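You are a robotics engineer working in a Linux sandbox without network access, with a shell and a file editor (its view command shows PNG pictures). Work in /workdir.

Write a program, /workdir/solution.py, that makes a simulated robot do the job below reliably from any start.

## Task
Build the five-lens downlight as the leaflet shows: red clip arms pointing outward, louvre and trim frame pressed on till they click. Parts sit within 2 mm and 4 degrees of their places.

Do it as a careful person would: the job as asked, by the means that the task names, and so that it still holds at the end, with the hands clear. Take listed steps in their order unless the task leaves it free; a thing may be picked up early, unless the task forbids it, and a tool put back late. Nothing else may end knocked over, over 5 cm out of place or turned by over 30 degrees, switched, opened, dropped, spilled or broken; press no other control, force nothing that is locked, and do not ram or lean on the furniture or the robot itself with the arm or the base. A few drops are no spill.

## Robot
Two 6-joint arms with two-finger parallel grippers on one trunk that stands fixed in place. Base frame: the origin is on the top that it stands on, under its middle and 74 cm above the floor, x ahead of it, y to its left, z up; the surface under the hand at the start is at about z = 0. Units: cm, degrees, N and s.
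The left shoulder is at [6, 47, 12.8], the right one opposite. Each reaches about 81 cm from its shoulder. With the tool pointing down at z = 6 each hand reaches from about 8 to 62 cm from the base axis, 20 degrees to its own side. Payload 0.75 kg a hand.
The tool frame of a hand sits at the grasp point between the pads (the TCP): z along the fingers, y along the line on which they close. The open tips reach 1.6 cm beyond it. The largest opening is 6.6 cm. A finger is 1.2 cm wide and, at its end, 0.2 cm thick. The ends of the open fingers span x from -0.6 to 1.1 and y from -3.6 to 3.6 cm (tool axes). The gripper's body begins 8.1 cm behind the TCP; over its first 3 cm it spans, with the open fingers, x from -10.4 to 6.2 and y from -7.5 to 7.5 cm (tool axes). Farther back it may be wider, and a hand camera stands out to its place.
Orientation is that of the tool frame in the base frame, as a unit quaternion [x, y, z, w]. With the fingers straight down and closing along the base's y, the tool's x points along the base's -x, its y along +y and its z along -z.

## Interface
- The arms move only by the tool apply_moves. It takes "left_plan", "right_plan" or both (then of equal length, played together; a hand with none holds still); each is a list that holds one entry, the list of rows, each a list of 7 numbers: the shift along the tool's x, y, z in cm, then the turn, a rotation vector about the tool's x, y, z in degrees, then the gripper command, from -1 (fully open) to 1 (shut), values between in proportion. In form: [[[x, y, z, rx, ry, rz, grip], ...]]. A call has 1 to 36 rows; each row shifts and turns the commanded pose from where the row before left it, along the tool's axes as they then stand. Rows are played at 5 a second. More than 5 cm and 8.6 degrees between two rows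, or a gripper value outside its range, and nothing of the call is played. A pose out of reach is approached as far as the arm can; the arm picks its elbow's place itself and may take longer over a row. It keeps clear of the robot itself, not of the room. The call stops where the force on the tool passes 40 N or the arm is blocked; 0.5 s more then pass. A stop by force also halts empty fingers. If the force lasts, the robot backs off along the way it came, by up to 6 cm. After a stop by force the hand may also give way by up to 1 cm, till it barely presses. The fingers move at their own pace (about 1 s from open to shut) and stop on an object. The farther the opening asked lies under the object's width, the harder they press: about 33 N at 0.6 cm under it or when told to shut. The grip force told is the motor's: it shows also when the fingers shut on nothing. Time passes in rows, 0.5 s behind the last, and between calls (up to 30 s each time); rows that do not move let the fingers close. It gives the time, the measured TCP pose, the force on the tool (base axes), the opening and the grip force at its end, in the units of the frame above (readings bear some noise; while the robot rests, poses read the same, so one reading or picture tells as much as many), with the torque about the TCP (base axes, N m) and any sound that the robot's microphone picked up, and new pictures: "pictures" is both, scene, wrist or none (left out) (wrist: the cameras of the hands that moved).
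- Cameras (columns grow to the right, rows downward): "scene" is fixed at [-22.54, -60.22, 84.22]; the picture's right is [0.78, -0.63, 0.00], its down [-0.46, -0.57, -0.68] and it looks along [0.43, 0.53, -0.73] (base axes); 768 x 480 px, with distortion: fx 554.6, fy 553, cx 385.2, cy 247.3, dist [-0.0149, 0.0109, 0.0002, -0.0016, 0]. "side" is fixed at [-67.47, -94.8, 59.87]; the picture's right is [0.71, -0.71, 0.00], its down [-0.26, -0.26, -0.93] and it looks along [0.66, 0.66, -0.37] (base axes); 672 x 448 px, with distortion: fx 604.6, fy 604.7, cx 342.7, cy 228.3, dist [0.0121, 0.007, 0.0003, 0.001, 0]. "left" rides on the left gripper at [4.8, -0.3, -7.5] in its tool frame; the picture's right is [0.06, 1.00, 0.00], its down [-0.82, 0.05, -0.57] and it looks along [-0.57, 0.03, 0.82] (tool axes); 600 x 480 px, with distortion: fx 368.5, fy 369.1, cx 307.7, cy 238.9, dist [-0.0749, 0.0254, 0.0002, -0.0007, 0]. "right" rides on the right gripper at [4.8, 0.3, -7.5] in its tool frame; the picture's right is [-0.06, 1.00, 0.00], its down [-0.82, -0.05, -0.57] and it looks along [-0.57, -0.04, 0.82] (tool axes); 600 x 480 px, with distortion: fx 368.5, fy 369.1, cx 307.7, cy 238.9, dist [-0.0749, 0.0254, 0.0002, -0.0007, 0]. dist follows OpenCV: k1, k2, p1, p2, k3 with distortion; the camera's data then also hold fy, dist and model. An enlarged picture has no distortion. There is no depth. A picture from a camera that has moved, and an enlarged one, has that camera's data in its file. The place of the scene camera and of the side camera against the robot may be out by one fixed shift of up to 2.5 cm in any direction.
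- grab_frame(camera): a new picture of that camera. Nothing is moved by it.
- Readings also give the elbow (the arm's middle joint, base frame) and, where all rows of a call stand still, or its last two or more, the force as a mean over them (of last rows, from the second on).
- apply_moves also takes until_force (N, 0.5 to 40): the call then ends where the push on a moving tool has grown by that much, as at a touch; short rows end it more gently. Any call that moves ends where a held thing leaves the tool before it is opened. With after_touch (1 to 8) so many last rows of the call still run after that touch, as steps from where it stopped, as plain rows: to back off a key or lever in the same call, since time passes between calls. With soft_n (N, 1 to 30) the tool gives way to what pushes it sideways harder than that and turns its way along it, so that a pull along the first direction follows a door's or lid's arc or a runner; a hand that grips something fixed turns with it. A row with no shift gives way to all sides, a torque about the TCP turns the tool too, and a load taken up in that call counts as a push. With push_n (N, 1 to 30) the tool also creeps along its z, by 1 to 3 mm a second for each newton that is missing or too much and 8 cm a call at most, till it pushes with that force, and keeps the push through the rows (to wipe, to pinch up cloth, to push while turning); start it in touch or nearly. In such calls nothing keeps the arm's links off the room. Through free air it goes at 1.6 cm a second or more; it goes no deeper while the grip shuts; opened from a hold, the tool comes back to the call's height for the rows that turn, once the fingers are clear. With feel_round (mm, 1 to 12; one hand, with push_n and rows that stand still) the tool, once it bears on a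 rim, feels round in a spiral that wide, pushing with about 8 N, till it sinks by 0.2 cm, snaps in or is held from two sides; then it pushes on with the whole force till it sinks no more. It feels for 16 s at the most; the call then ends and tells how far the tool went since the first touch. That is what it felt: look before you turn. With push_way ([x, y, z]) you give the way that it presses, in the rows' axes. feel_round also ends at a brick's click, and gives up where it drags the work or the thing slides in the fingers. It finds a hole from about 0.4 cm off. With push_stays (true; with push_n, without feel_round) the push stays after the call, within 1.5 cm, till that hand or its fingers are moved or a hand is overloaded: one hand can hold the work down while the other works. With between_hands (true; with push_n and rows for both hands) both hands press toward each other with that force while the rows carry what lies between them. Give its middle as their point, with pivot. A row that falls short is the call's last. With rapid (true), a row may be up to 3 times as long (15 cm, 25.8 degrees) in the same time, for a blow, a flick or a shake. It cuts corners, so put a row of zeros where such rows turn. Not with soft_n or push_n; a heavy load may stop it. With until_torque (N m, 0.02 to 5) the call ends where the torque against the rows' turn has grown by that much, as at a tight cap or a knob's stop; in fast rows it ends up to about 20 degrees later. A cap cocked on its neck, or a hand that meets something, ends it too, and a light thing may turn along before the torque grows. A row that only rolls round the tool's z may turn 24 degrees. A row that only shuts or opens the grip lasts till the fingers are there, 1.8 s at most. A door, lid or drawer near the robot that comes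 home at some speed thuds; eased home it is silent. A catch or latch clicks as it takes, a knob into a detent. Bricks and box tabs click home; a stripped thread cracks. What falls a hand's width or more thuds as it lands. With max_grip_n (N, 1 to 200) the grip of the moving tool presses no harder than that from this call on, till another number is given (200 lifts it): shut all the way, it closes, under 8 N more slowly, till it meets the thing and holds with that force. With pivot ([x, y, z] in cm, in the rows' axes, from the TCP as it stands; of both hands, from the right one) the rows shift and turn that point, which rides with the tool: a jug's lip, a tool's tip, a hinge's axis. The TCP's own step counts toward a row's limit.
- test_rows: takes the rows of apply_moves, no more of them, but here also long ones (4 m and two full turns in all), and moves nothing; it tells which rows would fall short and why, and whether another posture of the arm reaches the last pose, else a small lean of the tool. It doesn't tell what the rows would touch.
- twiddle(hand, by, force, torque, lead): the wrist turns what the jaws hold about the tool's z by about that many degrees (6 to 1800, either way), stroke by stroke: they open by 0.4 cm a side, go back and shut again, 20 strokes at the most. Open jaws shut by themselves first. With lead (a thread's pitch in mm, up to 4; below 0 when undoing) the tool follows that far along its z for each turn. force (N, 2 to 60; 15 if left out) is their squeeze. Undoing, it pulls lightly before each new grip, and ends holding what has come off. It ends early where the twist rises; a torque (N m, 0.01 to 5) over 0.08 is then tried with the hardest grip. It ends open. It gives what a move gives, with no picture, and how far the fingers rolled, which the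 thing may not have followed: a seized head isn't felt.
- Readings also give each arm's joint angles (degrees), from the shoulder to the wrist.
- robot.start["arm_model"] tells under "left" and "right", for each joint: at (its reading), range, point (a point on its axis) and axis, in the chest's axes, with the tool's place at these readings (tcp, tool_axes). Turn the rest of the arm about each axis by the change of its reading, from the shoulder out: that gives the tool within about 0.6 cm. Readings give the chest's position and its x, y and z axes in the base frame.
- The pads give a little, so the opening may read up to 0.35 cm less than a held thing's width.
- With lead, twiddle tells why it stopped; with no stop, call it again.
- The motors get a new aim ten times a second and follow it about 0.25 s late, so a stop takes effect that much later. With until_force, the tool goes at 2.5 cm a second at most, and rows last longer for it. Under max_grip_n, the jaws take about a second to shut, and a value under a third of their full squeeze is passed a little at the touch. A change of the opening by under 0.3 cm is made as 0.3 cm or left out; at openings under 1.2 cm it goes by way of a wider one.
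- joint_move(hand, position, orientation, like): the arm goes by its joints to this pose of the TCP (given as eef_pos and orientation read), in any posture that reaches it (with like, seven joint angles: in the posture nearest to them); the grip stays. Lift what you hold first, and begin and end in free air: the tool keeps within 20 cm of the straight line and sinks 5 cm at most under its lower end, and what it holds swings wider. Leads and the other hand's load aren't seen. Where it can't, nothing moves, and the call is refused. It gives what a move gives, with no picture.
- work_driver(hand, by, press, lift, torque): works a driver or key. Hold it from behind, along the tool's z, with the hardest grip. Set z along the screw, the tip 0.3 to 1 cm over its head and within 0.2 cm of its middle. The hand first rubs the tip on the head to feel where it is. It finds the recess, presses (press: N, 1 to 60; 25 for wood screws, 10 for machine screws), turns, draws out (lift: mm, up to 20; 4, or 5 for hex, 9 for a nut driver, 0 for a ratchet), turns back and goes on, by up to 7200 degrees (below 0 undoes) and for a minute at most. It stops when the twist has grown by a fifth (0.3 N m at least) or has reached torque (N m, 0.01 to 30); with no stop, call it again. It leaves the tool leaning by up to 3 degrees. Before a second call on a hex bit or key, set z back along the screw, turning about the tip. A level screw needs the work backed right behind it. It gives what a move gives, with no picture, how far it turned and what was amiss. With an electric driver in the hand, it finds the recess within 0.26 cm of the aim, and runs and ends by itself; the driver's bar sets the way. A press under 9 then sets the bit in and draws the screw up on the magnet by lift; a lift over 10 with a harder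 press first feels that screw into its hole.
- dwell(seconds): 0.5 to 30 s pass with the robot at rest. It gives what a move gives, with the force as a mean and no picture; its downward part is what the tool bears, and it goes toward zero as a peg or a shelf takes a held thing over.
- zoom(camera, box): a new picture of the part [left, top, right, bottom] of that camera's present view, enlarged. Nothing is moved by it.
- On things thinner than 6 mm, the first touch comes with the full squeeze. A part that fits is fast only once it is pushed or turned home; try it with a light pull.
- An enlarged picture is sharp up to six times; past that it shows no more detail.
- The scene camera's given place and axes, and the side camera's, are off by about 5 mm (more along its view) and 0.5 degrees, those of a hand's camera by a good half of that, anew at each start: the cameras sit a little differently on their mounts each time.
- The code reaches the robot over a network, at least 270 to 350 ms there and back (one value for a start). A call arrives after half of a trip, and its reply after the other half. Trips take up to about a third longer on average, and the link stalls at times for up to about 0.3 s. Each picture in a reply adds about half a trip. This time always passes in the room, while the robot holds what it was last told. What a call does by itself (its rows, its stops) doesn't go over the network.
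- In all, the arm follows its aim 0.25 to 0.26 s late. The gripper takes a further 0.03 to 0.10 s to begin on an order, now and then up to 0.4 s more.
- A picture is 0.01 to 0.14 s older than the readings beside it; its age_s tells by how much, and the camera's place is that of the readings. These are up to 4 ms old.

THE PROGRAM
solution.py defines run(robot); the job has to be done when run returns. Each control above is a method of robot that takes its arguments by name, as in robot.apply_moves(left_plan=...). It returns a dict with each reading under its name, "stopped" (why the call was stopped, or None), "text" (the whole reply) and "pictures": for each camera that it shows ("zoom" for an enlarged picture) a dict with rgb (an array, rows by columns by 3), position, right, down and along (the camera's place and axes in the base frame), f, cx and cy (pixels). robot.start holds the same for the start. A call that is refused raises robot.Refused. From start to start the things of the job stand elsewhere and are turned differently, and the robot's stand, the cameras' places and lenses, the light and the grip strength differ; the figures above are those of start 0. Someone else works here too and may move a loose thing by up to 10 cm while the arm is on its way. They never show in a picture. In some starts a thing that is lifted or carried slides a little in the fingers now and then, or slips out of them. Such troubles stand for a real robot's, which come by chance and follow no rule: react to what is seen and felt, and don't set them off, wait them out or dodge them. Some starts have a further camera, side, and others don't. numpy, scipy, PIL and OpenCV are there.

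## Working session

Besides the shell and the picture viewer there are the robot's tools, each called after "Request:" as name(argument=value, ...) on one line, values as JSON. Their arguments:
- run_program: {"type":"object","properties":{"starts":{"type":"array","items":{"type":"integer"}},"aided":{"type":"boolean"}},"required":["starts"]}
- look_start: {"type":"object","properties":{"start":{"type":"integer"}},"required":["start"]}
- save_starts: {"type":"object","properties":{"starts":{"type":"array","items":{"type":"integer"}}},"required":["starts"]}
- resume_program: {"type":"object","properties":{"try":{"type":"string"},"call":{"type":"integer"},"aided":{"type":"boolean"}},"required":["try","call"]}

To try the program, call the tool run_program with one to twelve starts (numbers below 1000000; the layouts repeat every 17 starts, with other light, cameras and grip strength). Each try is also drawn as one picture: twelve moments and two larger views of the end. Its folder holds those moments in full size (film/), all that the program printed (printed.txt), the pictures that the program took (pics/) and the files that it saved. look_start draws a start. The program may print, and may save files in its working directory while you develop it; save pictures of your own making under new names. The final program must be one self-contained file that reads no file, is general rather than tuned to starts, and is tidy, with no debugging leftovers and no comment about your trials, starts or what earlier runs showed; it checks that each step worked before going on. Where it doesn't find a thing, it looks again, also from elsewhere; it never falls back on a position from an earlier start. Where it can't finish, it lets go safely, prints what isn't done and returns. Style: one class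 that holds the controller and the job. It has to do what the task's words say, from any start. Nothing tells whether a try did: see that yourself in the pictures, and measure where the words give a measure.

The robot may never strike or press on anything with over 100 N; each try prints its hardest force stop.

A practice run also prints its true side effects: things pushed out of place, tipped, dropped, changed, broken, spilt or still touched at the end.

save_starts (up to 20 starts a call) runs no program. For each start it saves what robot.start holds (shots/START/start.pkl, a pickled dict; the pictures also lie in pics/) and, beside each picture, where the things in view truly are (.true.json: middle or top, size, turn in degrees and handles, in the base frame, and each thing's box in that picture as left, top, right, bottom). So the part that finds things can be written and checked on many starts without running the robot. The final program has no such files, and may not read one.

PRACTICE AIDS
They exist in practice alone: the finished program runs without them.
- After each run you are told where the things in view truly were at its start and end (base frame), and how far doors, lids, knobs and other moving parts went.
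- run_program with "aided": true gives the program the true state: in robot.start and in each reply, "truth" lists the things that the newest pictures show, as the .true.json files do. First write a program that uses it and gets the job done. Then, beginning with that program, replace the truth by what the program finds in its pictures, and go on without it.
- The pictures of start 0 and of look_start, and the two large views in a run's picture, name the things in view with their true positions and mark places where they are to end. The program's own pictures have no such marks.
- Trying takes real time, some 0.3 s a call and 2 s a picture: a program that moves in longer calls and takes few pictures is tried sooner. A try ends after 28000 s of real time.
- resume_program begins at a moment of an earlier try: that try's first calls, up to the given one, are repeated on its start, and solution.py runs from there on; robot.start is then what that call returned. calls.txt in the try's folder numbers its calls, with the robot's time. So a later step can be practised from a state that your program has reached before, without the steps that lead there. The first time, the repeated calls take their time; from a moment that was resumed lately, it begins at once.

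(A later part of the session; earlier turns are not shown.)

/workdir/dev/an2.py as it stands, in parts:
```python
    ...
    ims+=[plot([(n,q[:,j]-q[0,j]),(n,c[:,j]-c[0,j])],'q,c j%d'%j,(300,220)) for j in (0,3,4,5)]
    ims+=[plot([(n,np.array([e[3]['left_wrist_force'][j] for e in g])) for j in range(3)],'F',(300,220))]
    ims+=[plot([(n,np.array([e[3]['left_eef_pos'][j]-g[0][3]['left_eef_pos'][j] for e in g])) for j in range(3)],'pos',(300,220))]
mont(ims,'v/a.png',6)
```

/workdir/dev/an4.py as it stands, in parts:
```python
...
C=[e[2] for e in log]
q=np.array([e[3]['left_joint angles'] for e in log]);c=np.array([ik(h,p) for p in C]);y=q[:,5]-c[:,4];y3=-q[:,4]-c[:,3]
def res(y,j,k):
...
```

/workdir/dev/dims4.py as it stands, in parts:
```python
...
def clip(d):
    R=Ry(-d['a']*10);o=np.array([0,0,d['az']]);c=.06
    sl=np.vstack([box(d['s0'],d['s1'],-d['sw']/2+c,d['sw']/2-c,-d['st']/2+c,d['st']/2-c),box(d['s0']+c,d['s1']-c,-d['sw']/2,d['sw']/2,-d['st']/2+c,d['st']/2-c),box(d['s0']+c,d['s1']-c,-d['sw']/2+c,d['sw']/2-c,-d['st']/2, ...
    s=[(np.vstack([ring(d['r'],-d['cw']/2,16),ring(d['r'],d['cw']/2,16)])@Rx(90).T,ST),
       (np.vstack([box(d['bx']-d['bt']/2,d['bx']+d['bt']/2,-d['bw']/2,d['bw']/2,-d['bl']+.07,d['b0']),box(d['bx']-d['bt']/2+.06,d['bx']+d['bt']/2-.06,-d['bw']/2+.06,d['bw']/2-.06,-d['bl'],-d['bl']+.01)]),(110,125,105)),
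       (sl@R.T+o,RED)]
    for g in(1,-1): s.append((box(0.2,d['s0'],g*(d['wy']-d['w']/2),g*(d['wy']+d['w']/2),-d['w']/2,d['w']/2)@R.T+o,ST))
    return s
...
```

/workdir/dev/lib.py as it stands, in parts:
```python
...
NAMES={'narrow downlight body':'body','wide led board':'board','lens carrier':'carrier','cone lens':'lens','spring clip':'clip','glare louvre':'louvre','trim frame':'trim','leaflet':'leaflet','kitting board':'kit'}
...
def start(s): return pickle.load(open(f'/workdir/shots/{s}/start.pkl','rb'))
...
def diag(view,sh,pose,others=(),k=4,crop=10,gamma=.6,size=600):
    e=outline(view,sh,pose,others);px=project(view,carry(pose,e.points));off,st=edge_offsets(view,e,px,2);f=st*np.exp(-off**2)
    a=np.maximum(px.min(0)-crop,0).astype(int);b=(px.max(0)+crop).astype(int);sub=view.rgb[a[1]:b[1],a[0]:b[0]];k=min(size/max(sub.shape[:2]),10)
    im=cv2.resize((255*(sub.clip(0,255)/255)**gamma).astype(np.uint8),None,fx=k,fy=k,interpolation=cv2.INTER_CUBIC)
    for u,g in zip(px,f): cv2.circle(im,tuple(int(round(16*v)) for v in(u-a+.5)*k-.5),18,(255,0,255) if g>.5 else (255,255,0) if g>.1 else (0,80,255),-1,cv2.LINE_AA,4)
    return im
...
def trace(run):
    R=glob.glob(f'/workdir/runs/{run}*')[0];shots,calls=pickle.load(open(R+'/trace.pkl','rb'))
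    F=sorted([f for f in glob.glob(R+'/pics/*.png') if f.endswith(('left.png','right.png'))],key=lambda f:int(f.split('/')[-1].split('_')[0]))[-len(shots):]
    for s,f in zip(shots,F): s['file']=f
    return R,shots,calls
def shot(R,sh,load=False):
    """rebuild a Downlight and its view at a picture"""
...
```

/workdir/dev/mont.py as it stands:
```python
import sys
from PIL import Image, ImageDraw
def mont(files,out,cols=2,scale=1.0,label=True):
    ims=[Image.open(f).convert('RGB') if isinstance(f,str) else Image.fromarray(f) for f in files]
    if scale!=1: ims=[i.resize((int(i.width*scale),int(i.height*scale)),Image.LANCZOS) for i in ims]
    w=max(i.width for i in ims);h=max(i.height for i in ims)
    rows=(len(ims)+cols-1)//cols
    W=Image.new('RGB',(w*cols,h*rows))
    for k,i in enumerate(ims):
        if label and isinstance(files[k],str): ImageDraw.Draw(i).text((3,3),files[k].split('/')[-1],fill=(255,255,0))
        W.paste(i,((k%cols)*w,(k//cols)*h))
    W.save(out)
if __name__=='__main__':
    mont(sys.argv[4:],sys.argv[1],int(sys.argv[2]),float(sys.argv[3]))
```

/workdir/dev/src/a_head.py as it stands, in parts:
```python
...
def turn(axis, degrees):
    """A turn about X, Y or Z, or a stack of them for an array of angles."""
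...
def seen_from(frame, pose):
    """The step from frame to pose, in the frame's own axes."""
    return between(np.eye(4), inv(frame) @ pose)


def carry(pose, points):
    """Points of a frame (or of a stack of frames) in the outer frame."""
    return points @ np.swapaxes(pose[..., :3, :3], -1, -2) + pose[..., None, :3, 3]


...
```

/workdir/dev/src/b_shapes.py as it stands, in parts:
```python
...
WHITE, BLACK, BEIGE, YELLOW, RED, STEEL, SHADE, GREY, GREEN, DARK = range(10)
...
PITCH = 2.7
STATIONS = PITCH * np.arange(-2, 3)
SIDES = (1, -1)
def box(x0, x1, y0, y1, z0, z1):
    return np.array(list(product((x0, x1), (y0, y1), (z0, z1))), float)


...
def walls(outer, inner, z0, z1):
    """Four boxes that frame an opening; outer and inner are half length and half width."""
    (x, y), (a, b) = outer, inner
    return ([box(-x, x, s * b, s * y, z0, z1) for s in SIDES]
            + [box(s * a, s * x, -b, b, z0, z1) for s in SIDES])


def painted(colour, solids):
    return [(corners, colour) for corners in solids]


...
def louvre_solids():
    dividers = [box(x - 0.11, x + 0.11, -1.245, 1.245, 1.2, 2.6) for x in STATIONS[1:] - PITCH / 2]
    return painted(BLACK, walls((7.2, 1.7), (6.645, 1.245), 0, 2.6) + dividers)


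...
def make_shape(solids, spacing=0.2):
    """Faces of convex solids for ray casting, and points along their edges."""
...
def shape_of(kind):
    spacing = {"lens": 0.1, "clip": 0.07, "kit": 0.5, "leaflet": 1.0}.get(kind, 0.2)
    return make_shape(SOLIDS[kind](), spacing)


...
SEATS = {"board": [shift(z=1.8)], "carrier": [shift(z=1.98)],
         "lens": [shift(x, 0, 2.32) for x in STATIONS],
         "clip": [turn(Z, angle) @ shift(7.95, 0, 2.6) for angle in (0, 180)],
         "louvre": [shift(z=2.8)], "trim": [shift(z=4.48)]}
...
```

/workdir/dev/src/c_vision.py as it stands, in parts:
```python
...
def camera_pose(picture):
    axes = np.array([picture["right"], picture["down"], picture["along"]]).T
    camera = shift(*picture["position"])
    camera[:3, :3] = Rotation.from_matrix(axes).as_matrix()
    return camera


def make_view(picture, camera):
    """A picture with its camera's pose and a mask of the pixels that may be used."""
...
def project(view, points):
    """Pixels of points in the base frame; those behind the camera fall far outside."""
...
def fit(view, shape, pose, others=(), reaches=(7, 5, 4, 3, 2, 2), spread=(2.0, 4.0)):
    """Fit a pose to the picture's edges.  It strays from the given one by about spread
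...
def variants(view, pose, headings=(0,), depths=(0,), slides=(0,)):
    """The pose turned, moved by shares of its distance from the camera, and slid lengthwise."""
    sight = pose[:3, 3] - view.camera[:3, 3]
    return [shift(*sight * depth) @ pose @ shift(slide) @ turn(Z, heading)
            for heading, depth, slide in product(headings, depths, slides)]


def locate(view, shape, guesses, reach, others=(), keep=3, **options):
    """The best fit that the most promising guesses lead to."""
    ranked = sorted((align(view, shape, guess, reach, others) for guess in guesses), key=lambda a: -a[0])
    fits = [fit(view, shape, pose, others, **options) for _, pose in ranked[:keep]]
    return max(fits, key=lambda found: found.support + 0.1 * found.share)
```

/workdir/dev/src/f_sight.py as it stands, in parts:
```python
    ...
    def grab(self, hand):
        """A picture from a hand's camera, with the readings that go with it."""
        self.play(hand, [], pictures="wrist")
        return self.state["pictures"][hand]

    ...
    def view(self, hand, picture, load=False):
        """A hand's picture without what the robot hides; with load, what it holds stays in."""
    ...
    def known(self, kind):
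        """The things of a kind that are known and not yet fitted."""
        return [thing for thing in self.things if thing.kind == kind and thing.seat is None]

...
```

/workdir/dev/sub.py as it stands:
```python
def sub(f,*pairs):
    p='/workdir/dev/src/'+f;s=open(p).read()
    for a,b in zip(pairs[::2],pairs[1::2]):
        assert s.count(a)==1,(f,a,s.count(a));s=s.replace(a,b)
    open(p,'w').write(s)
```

View /workdir/v/a.png

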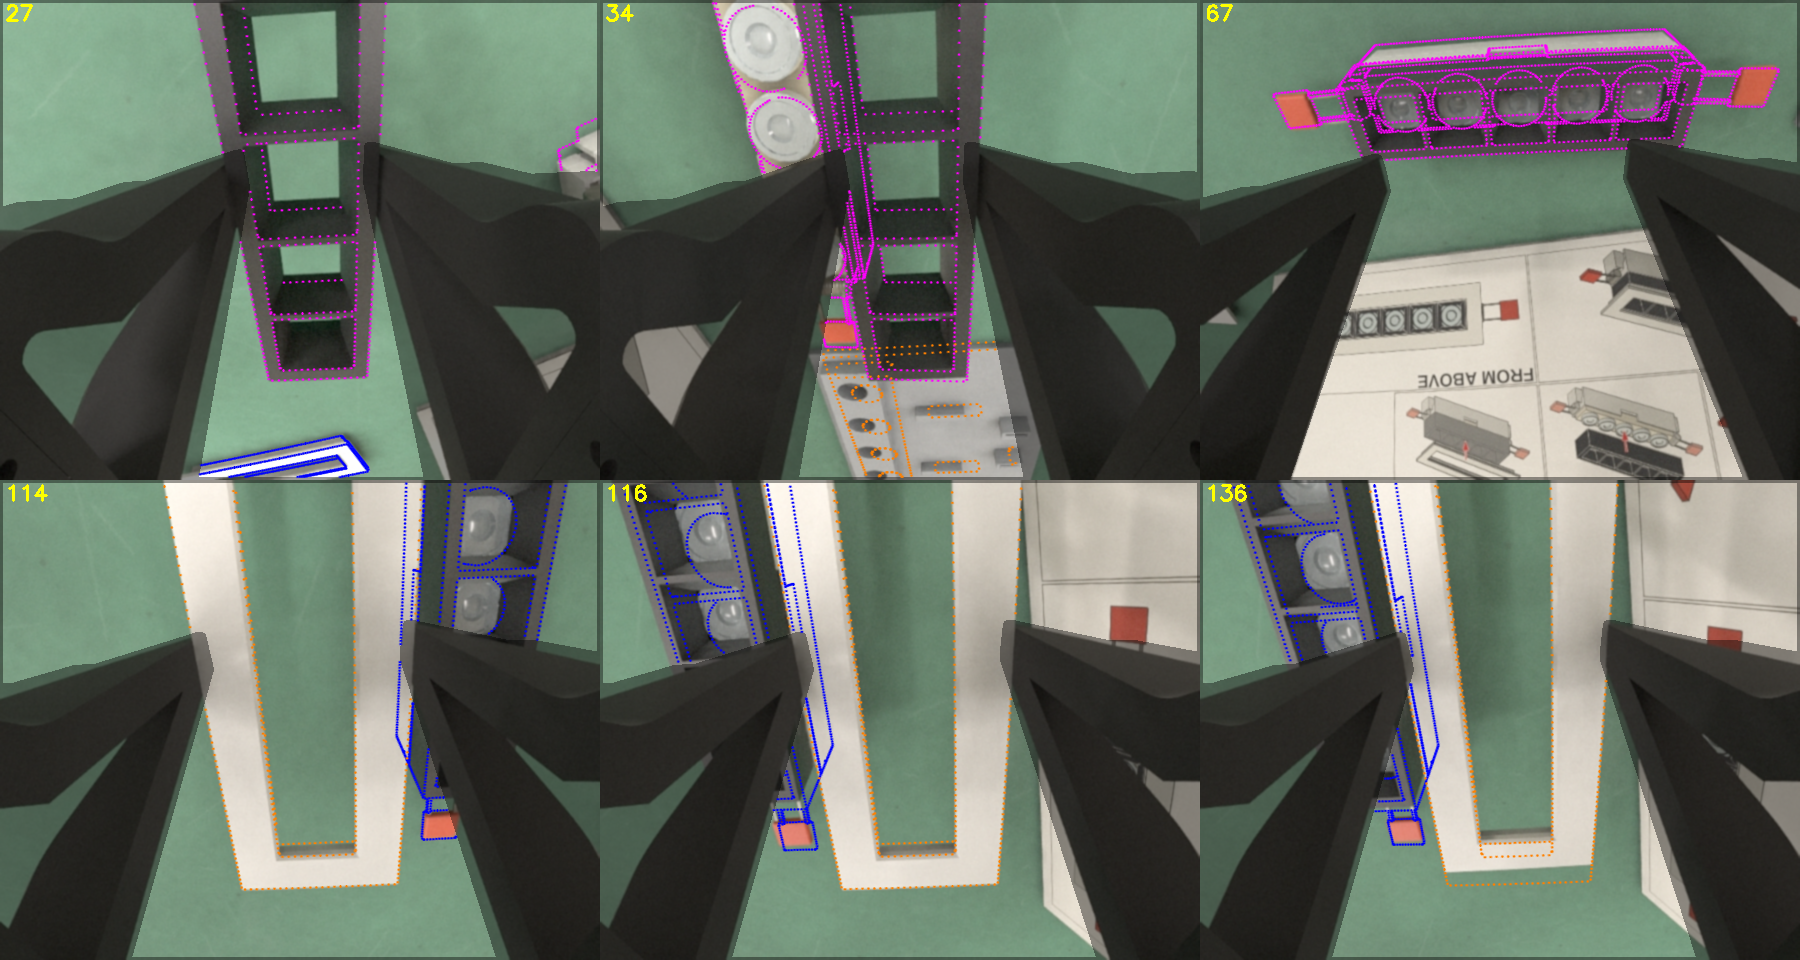

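```bash
cd /workdir && cat > /tmp/a.py <<'E'
exec(open('/workdir/dev/lib.py').read())
R,S,C=trace('022')
ims=[]
def g(n,a,b,c,e,k):
    sh=[s for s in S if s['n']==n][0];d,v,p=shot(R,sh)
    im=cv2.GaussianBlur(p['rgb'][b:e,a:c].astype(np.float32),(0,0),.6);im=(255*(im/140).clip(0,1)**.7).astype(np.uint8)
    return cv2.resize(im,None,fx=k,fy=k,interpolation=cv2.INTER_CUBIC)
a=np.hstack([g(15,170,0,430,380,2.3),g(18,170,0,430,380,2.3),g(27,170,0,430,380,2.3)])
b=np.hstack([g(67,120,20,520,180,3),cv2.resize(g(116,0,0,200,200,2.4),(594,480))])
cv2.imwrite('v/a.png',np.vstack([a[:,:1794],b[:,:1794]])[...,::-1])
E
python3 /tmp/a.py
```

```text
(no output)
```

View /workdir/v/a.png

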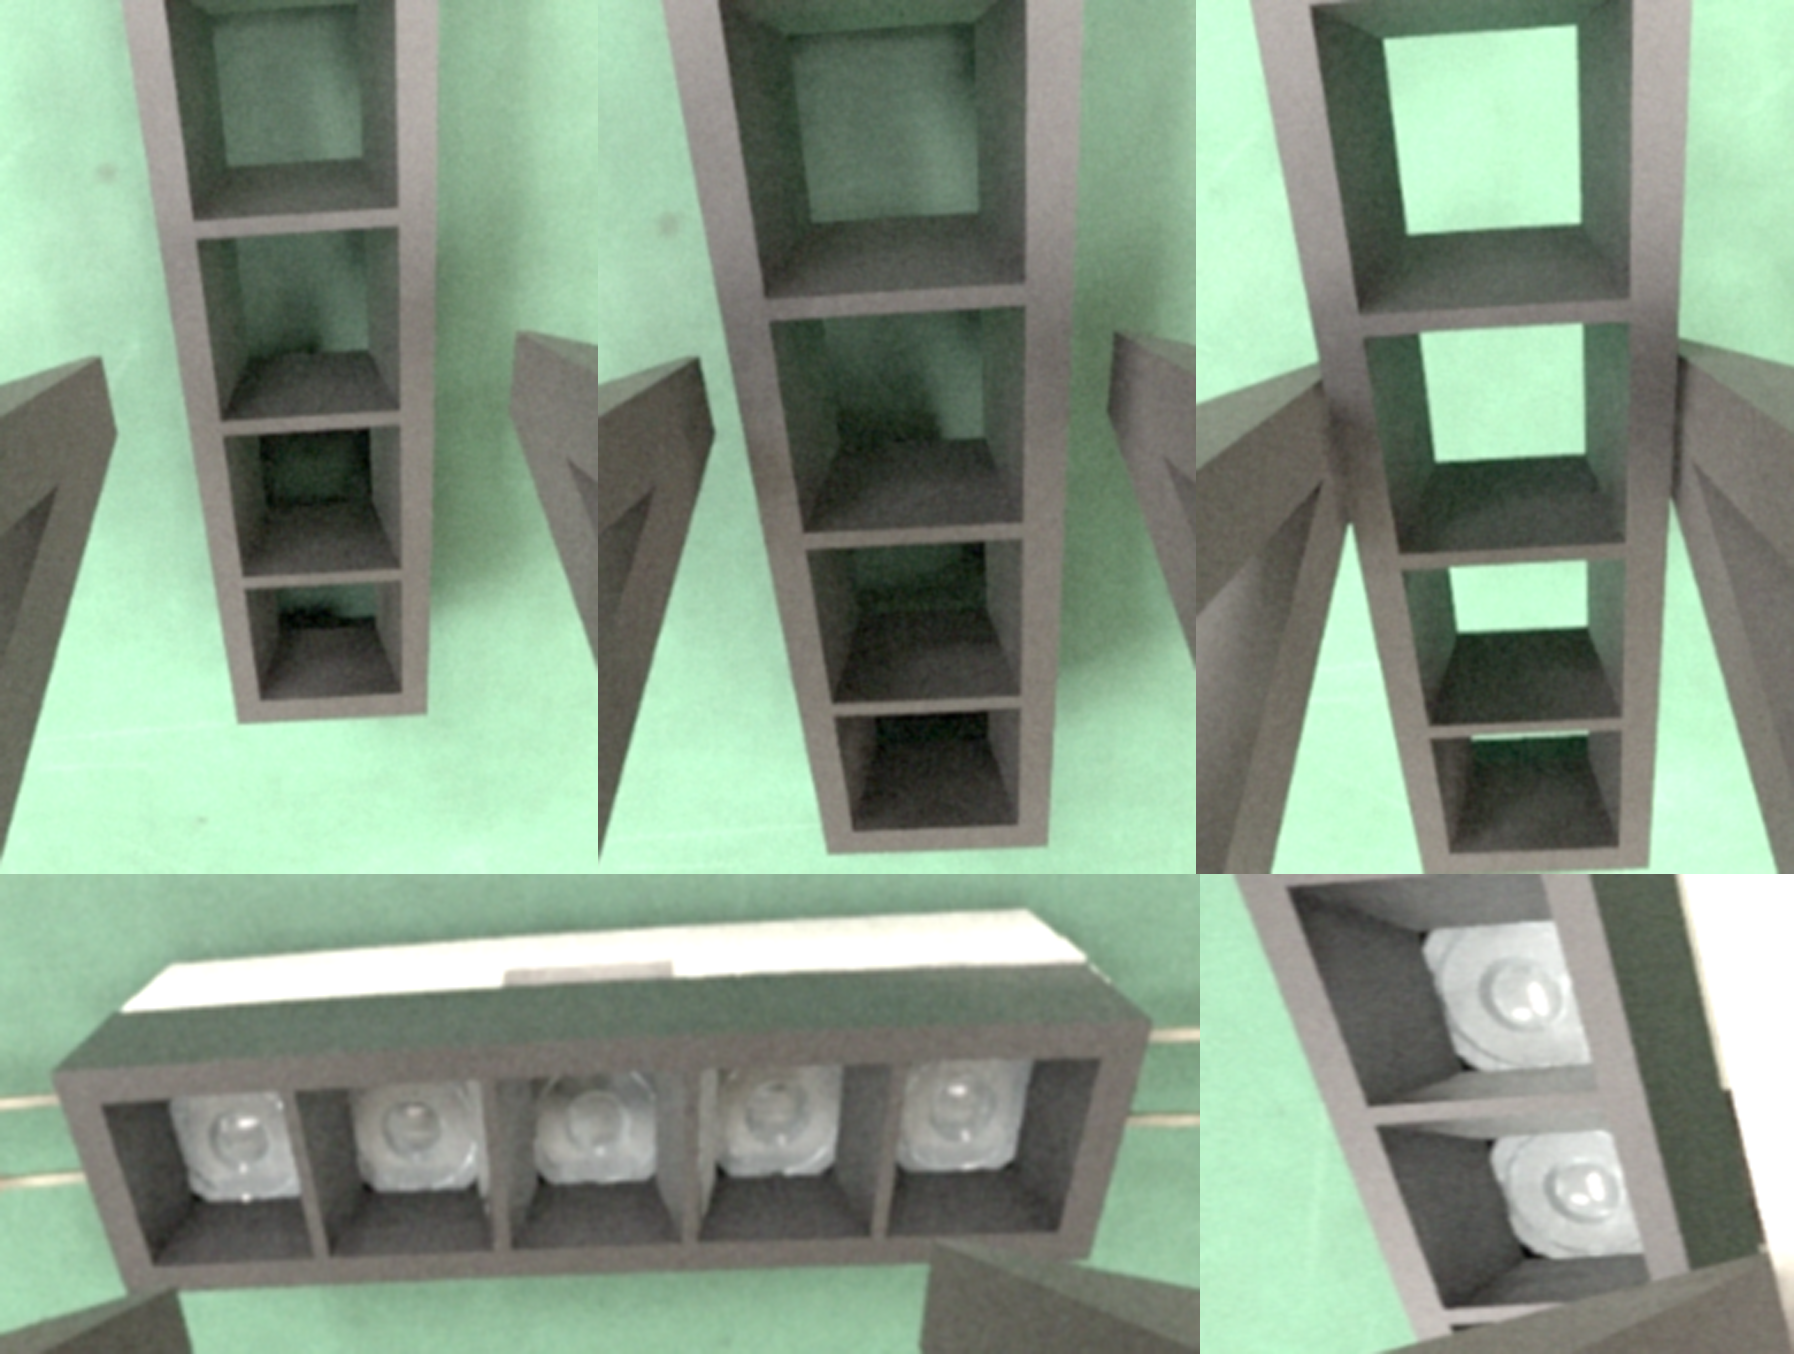

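```bash
cd /workdir && cat > /tmp/a.py <<'E'
exec(open('/workdir/dev/lib.py').read())
R,S,C=trace('022');R2,S2,C2=trace('019')
def lou(P):
    a,b,zb=P['a'],P['b'],P['zb']
    def wedge(top,bottom): return np.vstack([box(*top,2.6,2.6),box(*bottom,zb,zb)])
    s=walls((7.2,1.7),(6.9,1.4),0,zb)
    s+=[wedge((-7.2,7.2,g*a,g*1.7),(-7.2,7.2,g*b,g*1.7)) for g in SIDES]
    s+=[wedge((max(x-1.35+a,-7.2) if x>-6 else -7.2,x+1.35-a if x<6 else 7.2,-a,a),(x-1.35+b if x>-6 else -7.2,x+1.35-b if x<6 else 7.2,-b,b)) for x in PITCH*np.arange(-2.5,3)]
    return painted(BLACK,s)
P=dict(a=1.245,b=.98,zb=1.2);sh0=make_shape(lou(P));D=[]
for RR,SS,ns in((R,S,(15,18,27,30,32,34)),(R2,S2,(696,701,714,722))):
  for sh in SS:
    if sh['n'] in ns:
        d,v,p=shot(RR,sh,True);h=d.held[sh['hand']];pose=sh['pose']@h.in_hand if h else d.known('louvre')[0].pose
        if h and RR==R: pose=sh['pose']@[t for t in [s for s in S if s['n']==27][0]['things'] if t['held']][0]['in_hand']
        D.append([v,pose,sh])
def total(P):
    s=make_shape(lou(P));return np.mean([fit(v,s,pose,spread=(.4,3)).support for v,pose,_ in D])
best=total(P);print(best)
for step in (.08,.04,.02):
    for k in P:
        for sg in SIDES:
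            while True:
                Q=dict(P);Q[k]+=sg*step*(.5 if k!='zb' else 1);t=total(Q)
                if t<=best: break
                best,P=t,Q
    print(best,P)
s=make_shape(lou(P));F=[fit(v,s,pose,spread=(.4,3)) for v,pose,_ in D]
for f,(v,pose,sh) in zip(F,D): print(sh['n'],round(f.support,2),seen_from(f.pose,sh['pose']))
mont([diag(x[0],s,f.pose) for x,f in zip(D,F)][:5],'v/a.png',5,1)
E
python3 /tmp/a.py
```

```text
0.5565635714022859
0.5720043399268085 {'a': 1.245, 'b': 1.06, 'zb': 1.28}
0.573277789673273 {'a': 1.245, 'b': 1.08, 'zb': 1.32}
0.573277789673273 {'a': 1.245, 'b': 1.08, 'zb': 1.32}
15 0.66 [-0.11 -0.07  4.1  -0.59  0.03 -0.09]
18 0.65 [-0.02 -0.02  1.44  0.23 -0.12 -0.14]
27 0.66 [ 0.01 -0.01  1.07  0.14 -0.2  -0.04]
30 0.47 [-0.   -0.01  1.07  0.01 -0.2  -0.03]
32 0.58 [-0.   -0.01  1.07 -0.03 -0.16 -0.03]
34 0.43 [-0.   -0.01  1.07 -0.17 -0.15 -0.02]
696 0.67 [ 0.02 -0.01  0.95 -0.51  0.17  0.1 ]
701 0.61 [ 0.03 -0.02  0.96 -0.61  0.14  0.09]
714 0.61 [ 0.03 -0.01  0.96 -0.5   0.14  0.11]
722 0.37 [ 0.01 -0.02  0.96 -0.63  3.15  0.34]
```

View /workdir/v/a.png

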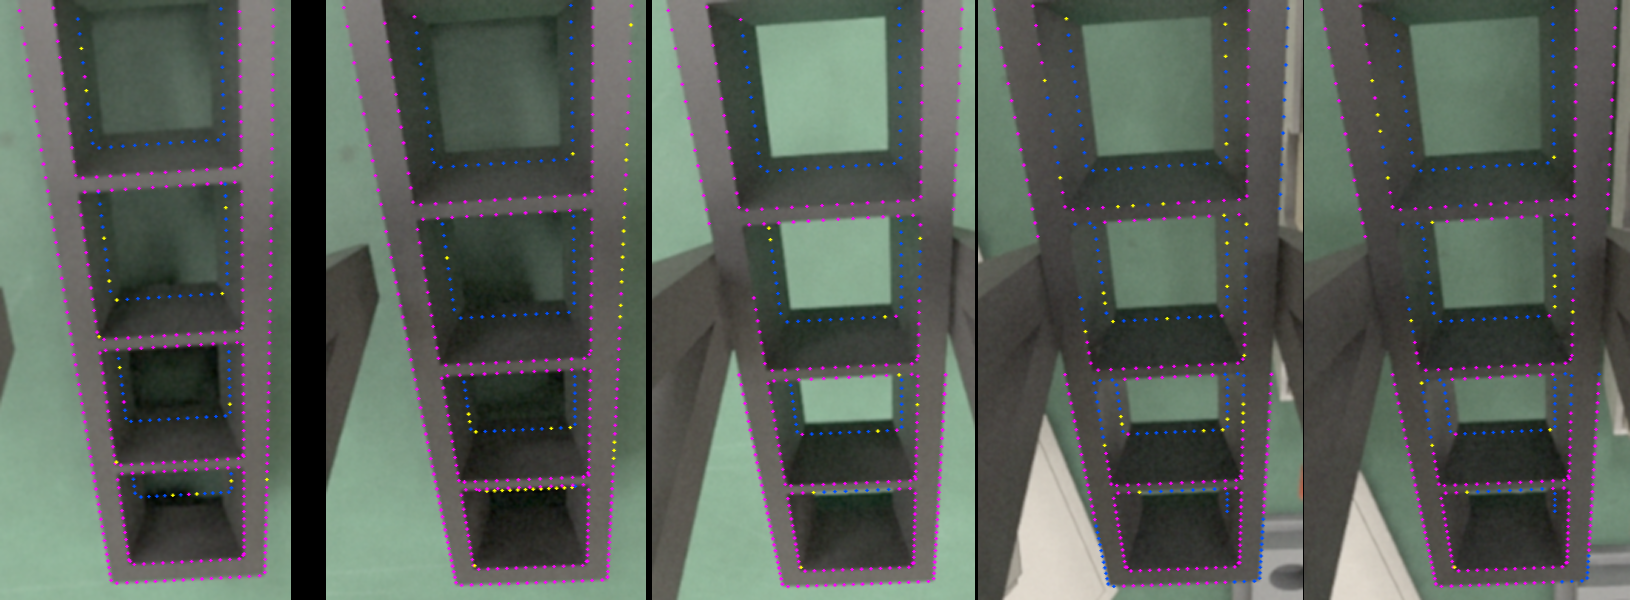

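```bash
cd /workdir && python3 - <<'E'
s=open('/tmp/a.py').read()
s=s[:s.index('best=total(P)')]+'''
D=D[2:9:2]
for zb in (1.1,1.2,1.3,1.4): print(zb,[round(float(total(dict(a=1.245,b=b,zb=zb))),2) for b in (.8,.83,.86,.89,.92,.95)])
'''
exec(s)
E
```

```text
1.1 [0.63, 0.63, 0.66, 0.77, 0.82, 0.71]
1.2 [0.63, 0.64, 0.7, 0.88, 0.72, 0.62]
1.3 [0.66, 0.66, 0.72, 0.81, 0.69, 0.62]
1.4 [0.63, 0.67, 0.74, 0.75, 0.67, 0.61]
```

```bash
cd /workdir && python3 - <<'E'
exec(open('dev/sub.py').read())
sub('b_shapes.py','''    dividers = [box(x - 0.11, x + 0.11, -1.245, 1.245, 1.2, 2.6) for x in STATIONS[1:] - PITCH / 2]
    return painted(BLACK, walls((7.2, 1.7), (6.645, 1.245), 0, 2.6) + dividers)''','''    def ribs(opening, z):
        """The sides and cross pieces between the five funnels, cut at a height."""
        ends = np.r_[-7.2, (STATIONS[:, None] + [-opening, opening]).ravel(), 7.2].reshape(-1, 2)
        return ([box(-7.2, 7.2, s * opening, s * 1.7, z, z) for s in SIDES]
                + [box(*span, -opening, opening, z, z) for span in ends])

    funnels = [np.vstack(cuts) for cuts in zip(ribs(0.895, 1.2), ribs(1.245, 2.6))]
    return painted(BLACK, walls((7.2, 1.7), (6.9, 1.4), 0, 1.2) + funnels)''')
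E
cat > /tmp/a.py <<'E'
exec(open('/workdir/dev/lib.py').read())
R,S,C=trace('022')
for n,k,o,aim in C:
    if n in (274,275,277,280,363,366,369,446): 
        if 'left_eef_pos' in o: print(n,o['left_eef_pos'],o['left_joint angles'],o['left_elbow'],aim['left'],o['left_wrist_force'])
ims=[]
for sh in S:
    if sh['n'] in (67,112,114,116,132,134,136):
        d,v,p=shot(R,sh);b=d.body;T={NAMES[t['name']]:t for t in sh['truth'] if t['name'] in NAMES}
        if sh['n']==67: d.product=make_shape(d.product.solids+[(carry(SEATS['louvre'][0],c),k) for c,k in shape_of('louvre').solids],.15)
        f=locate(v,d.product,variants(v,b.pose,(-2,0,2),(-.03,0,.03)),15,keep=2,spread=(1,2));ims.append(diag(v,d.product,f.pose,size=500))
        h=d.held['right']
        if h:
            v=d.view('right',p,True);g=fit(v,shape_of('trim'),sh['pose']@[t for t in [s for s in S if s['n']==116][0]['things'] if t['held']][0]['in_hand'],spread=(.4,3))
            rel=carry(g.pose,np.array([[0,0,.6]]))[0]-carry(f.pose,np.array([[0,0,4.1]]))[0]
            rel=turn(Z,-91)[:3,:3]@f.pose[:3,:3].T@rel
            print(sh['n'],round(f.support,2),round(g.support,2),rel,np.subtract(T['trim']['centre'],T['louvre']['centre']),seen_from(f.pose,g.pose@turn(Z,180*(g.pose[1,0]*f.pose[1,0]<0)))[3:],T['trim']['foot_top_z'],seen_from(g.pose,sh['pose']))
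mont(ims,'v/a.png',4,1)
E
python3 /tmp/a.py
```

```text
274 [14.8, 44.64, 22.69] [7.6, -45.1, 0.0, 127.2, 3.6, 108.3, -157.5] [-10.9, 49.29, 38.21] [-66.82  18.9  -29.93  -8.5  107.18 -53.87] [3.1, -2.4, 3.7]
275 [14.8, 44.67, 22.68] [7.4, -45.1, 0.0, 127.3, 3.6, 108.3, -157.8] [-10.91, 49.2, 38.19] [ -7.21 -44.68  36.63  -3.94 107.29 156.92] [0.7, -2.0, 2.2]
277 [17.8, 40.73, 23.52] [21.9, -36.2, 0.0, 121.3, 4.2, 105.6, -152.8] [-6.0, 51.81, 40.49] [ -7.21 -44.68  36.63  -3.94 107.29 156.92] [1.6, -2.2, 0.7]
280 [19.05, 39.66, 23.33] [25.3, -32.4, 0.0, 119.5, 3.2, 104.5, -149.9] [-3.99, 51.7, 41.3] [-21.79 -36.05  30.94  -4.55 104.6  151.69] [1.3, -2.5, 0.9]
363 [18.86, 39.95, 23.93] [24.3, -33.5, 0.0, 118.8, 3.5, 105.4, -157.2] [-4.49, 51.81, 41.11] [  0.71 -48.05  38.    -2.61 109.73 165.03] [2.7, -3.5, 3.4]
366 [19.69, 38.1, 23.81] [28.7, -29.5, 0.0, 116.7, 3.7, 104.6, -156.5] [-2.4, 51.58, 41.8] [-24.16 -33.36  28.56  -3.82 104.55 155.97] [1.5, -3.0, 1.7]
369 [19.95, 35.48, 23.28] [35.0, -25.9, 0.0, 115.2, 4.2, 102.9, -151.3] [-0.39, 51.5, 42.38] [-28.61 -29.5   26.43  -4.08 103.79 155.25] [2.9, -3.0, 1.6]
446 [18.12, 40.74, 24.07] [22.7, -35.4, 0.0, 119.7, 3.3, 106.4, -157.6] [-5.5, 51.8, 40.68] [  0.76 -49.3   38.46  -2.61 110.51 165.05] [3.2, -3.3, 2.8]
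112 0.72 0.74 [-6.27 -0.31  6.16] [-6.3 -0.4  6.1] [-0.52 -1.8  -0.18] [9.4, 11.1] [ 0.02 -0.01  0.4   0.18 -9.73 -0.13]
114 0.69 0.69 [-6.13  0.08  3.65] [-6.1 -0.1  3.7] [ 2.06 -0.92 -0.3 ] [7.1, 8.5] [ 0.01 -0.01  0.4   0.49 -9.77 -0.15]
116 0.63 0.78 [ 6.27 -0.87  3.65] [ 6.3 -0.8  3.7] [ 1.08  0.13 -0.12] [7.1, 8.6] [ 0.01 -0.02  0.39  0.46 -9.7  -0.19]
132 0.74 0.71 [-6.15 -1.16  5.1 ] [-6.1 -0.4  5.1] [ 0.56  1.8  -0.53] [8.2, 10.1] [ 0.85 -0.02  0.89  0.15 -7.34  0.09]
134 0.66 0.73 [-6.04  0.01  3.6 ] [-6.   0.7  3.6] [ 2.49  0.41 -0.13] [6.9, 8.4] [ 0.86 -0.02  0.88  0.44 -7.28  0.09]
136 0.65 0.76 [ 6.13 -0.48  3.61] [6.2 0.3 3.7] [ 0.05 -0.81 -0.02] [7.2, 8.5] [ 0.86 -0.03  0.89  0.26 -7.28  0.06]
```

```bash
cd /workdir && cat > /tmp/a.py <<'E'
exec(open('/workdir/dev/lib.py').read())
ims=[]
for s in range(17):
    p=start(s)['pictures']['scene'];v=make_view(p,camera_pose(p))
    xs,ys=np.meshgrid(np.arange(-30,85,.33),np.arange(75,40,-.25))
    px=project(v,np.stack([xs,ys,0*xs],-1)).astype(np.float32)
    im=cv2.remap(p['rgb'],px,None,cv2.INTER_LINEAR)
    for y in (50,55,60,65): r=int((75-y)/.25);im[r,::6]=(255,0,0) if y==60 else (255,255,0)
    for x in (0,60,65,70): c=int((x+30)/.33);im[::6,c]=(255,0,0) if x==60 else (255,255,0)
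    cv2.putText(im,str(s),(5,20),0,.7,(255,255,0),2);ims.append(im)
mont(ims,'v/a.png',4,1)
E
python3 /tmp/a.py
```

```text
(no output)
```

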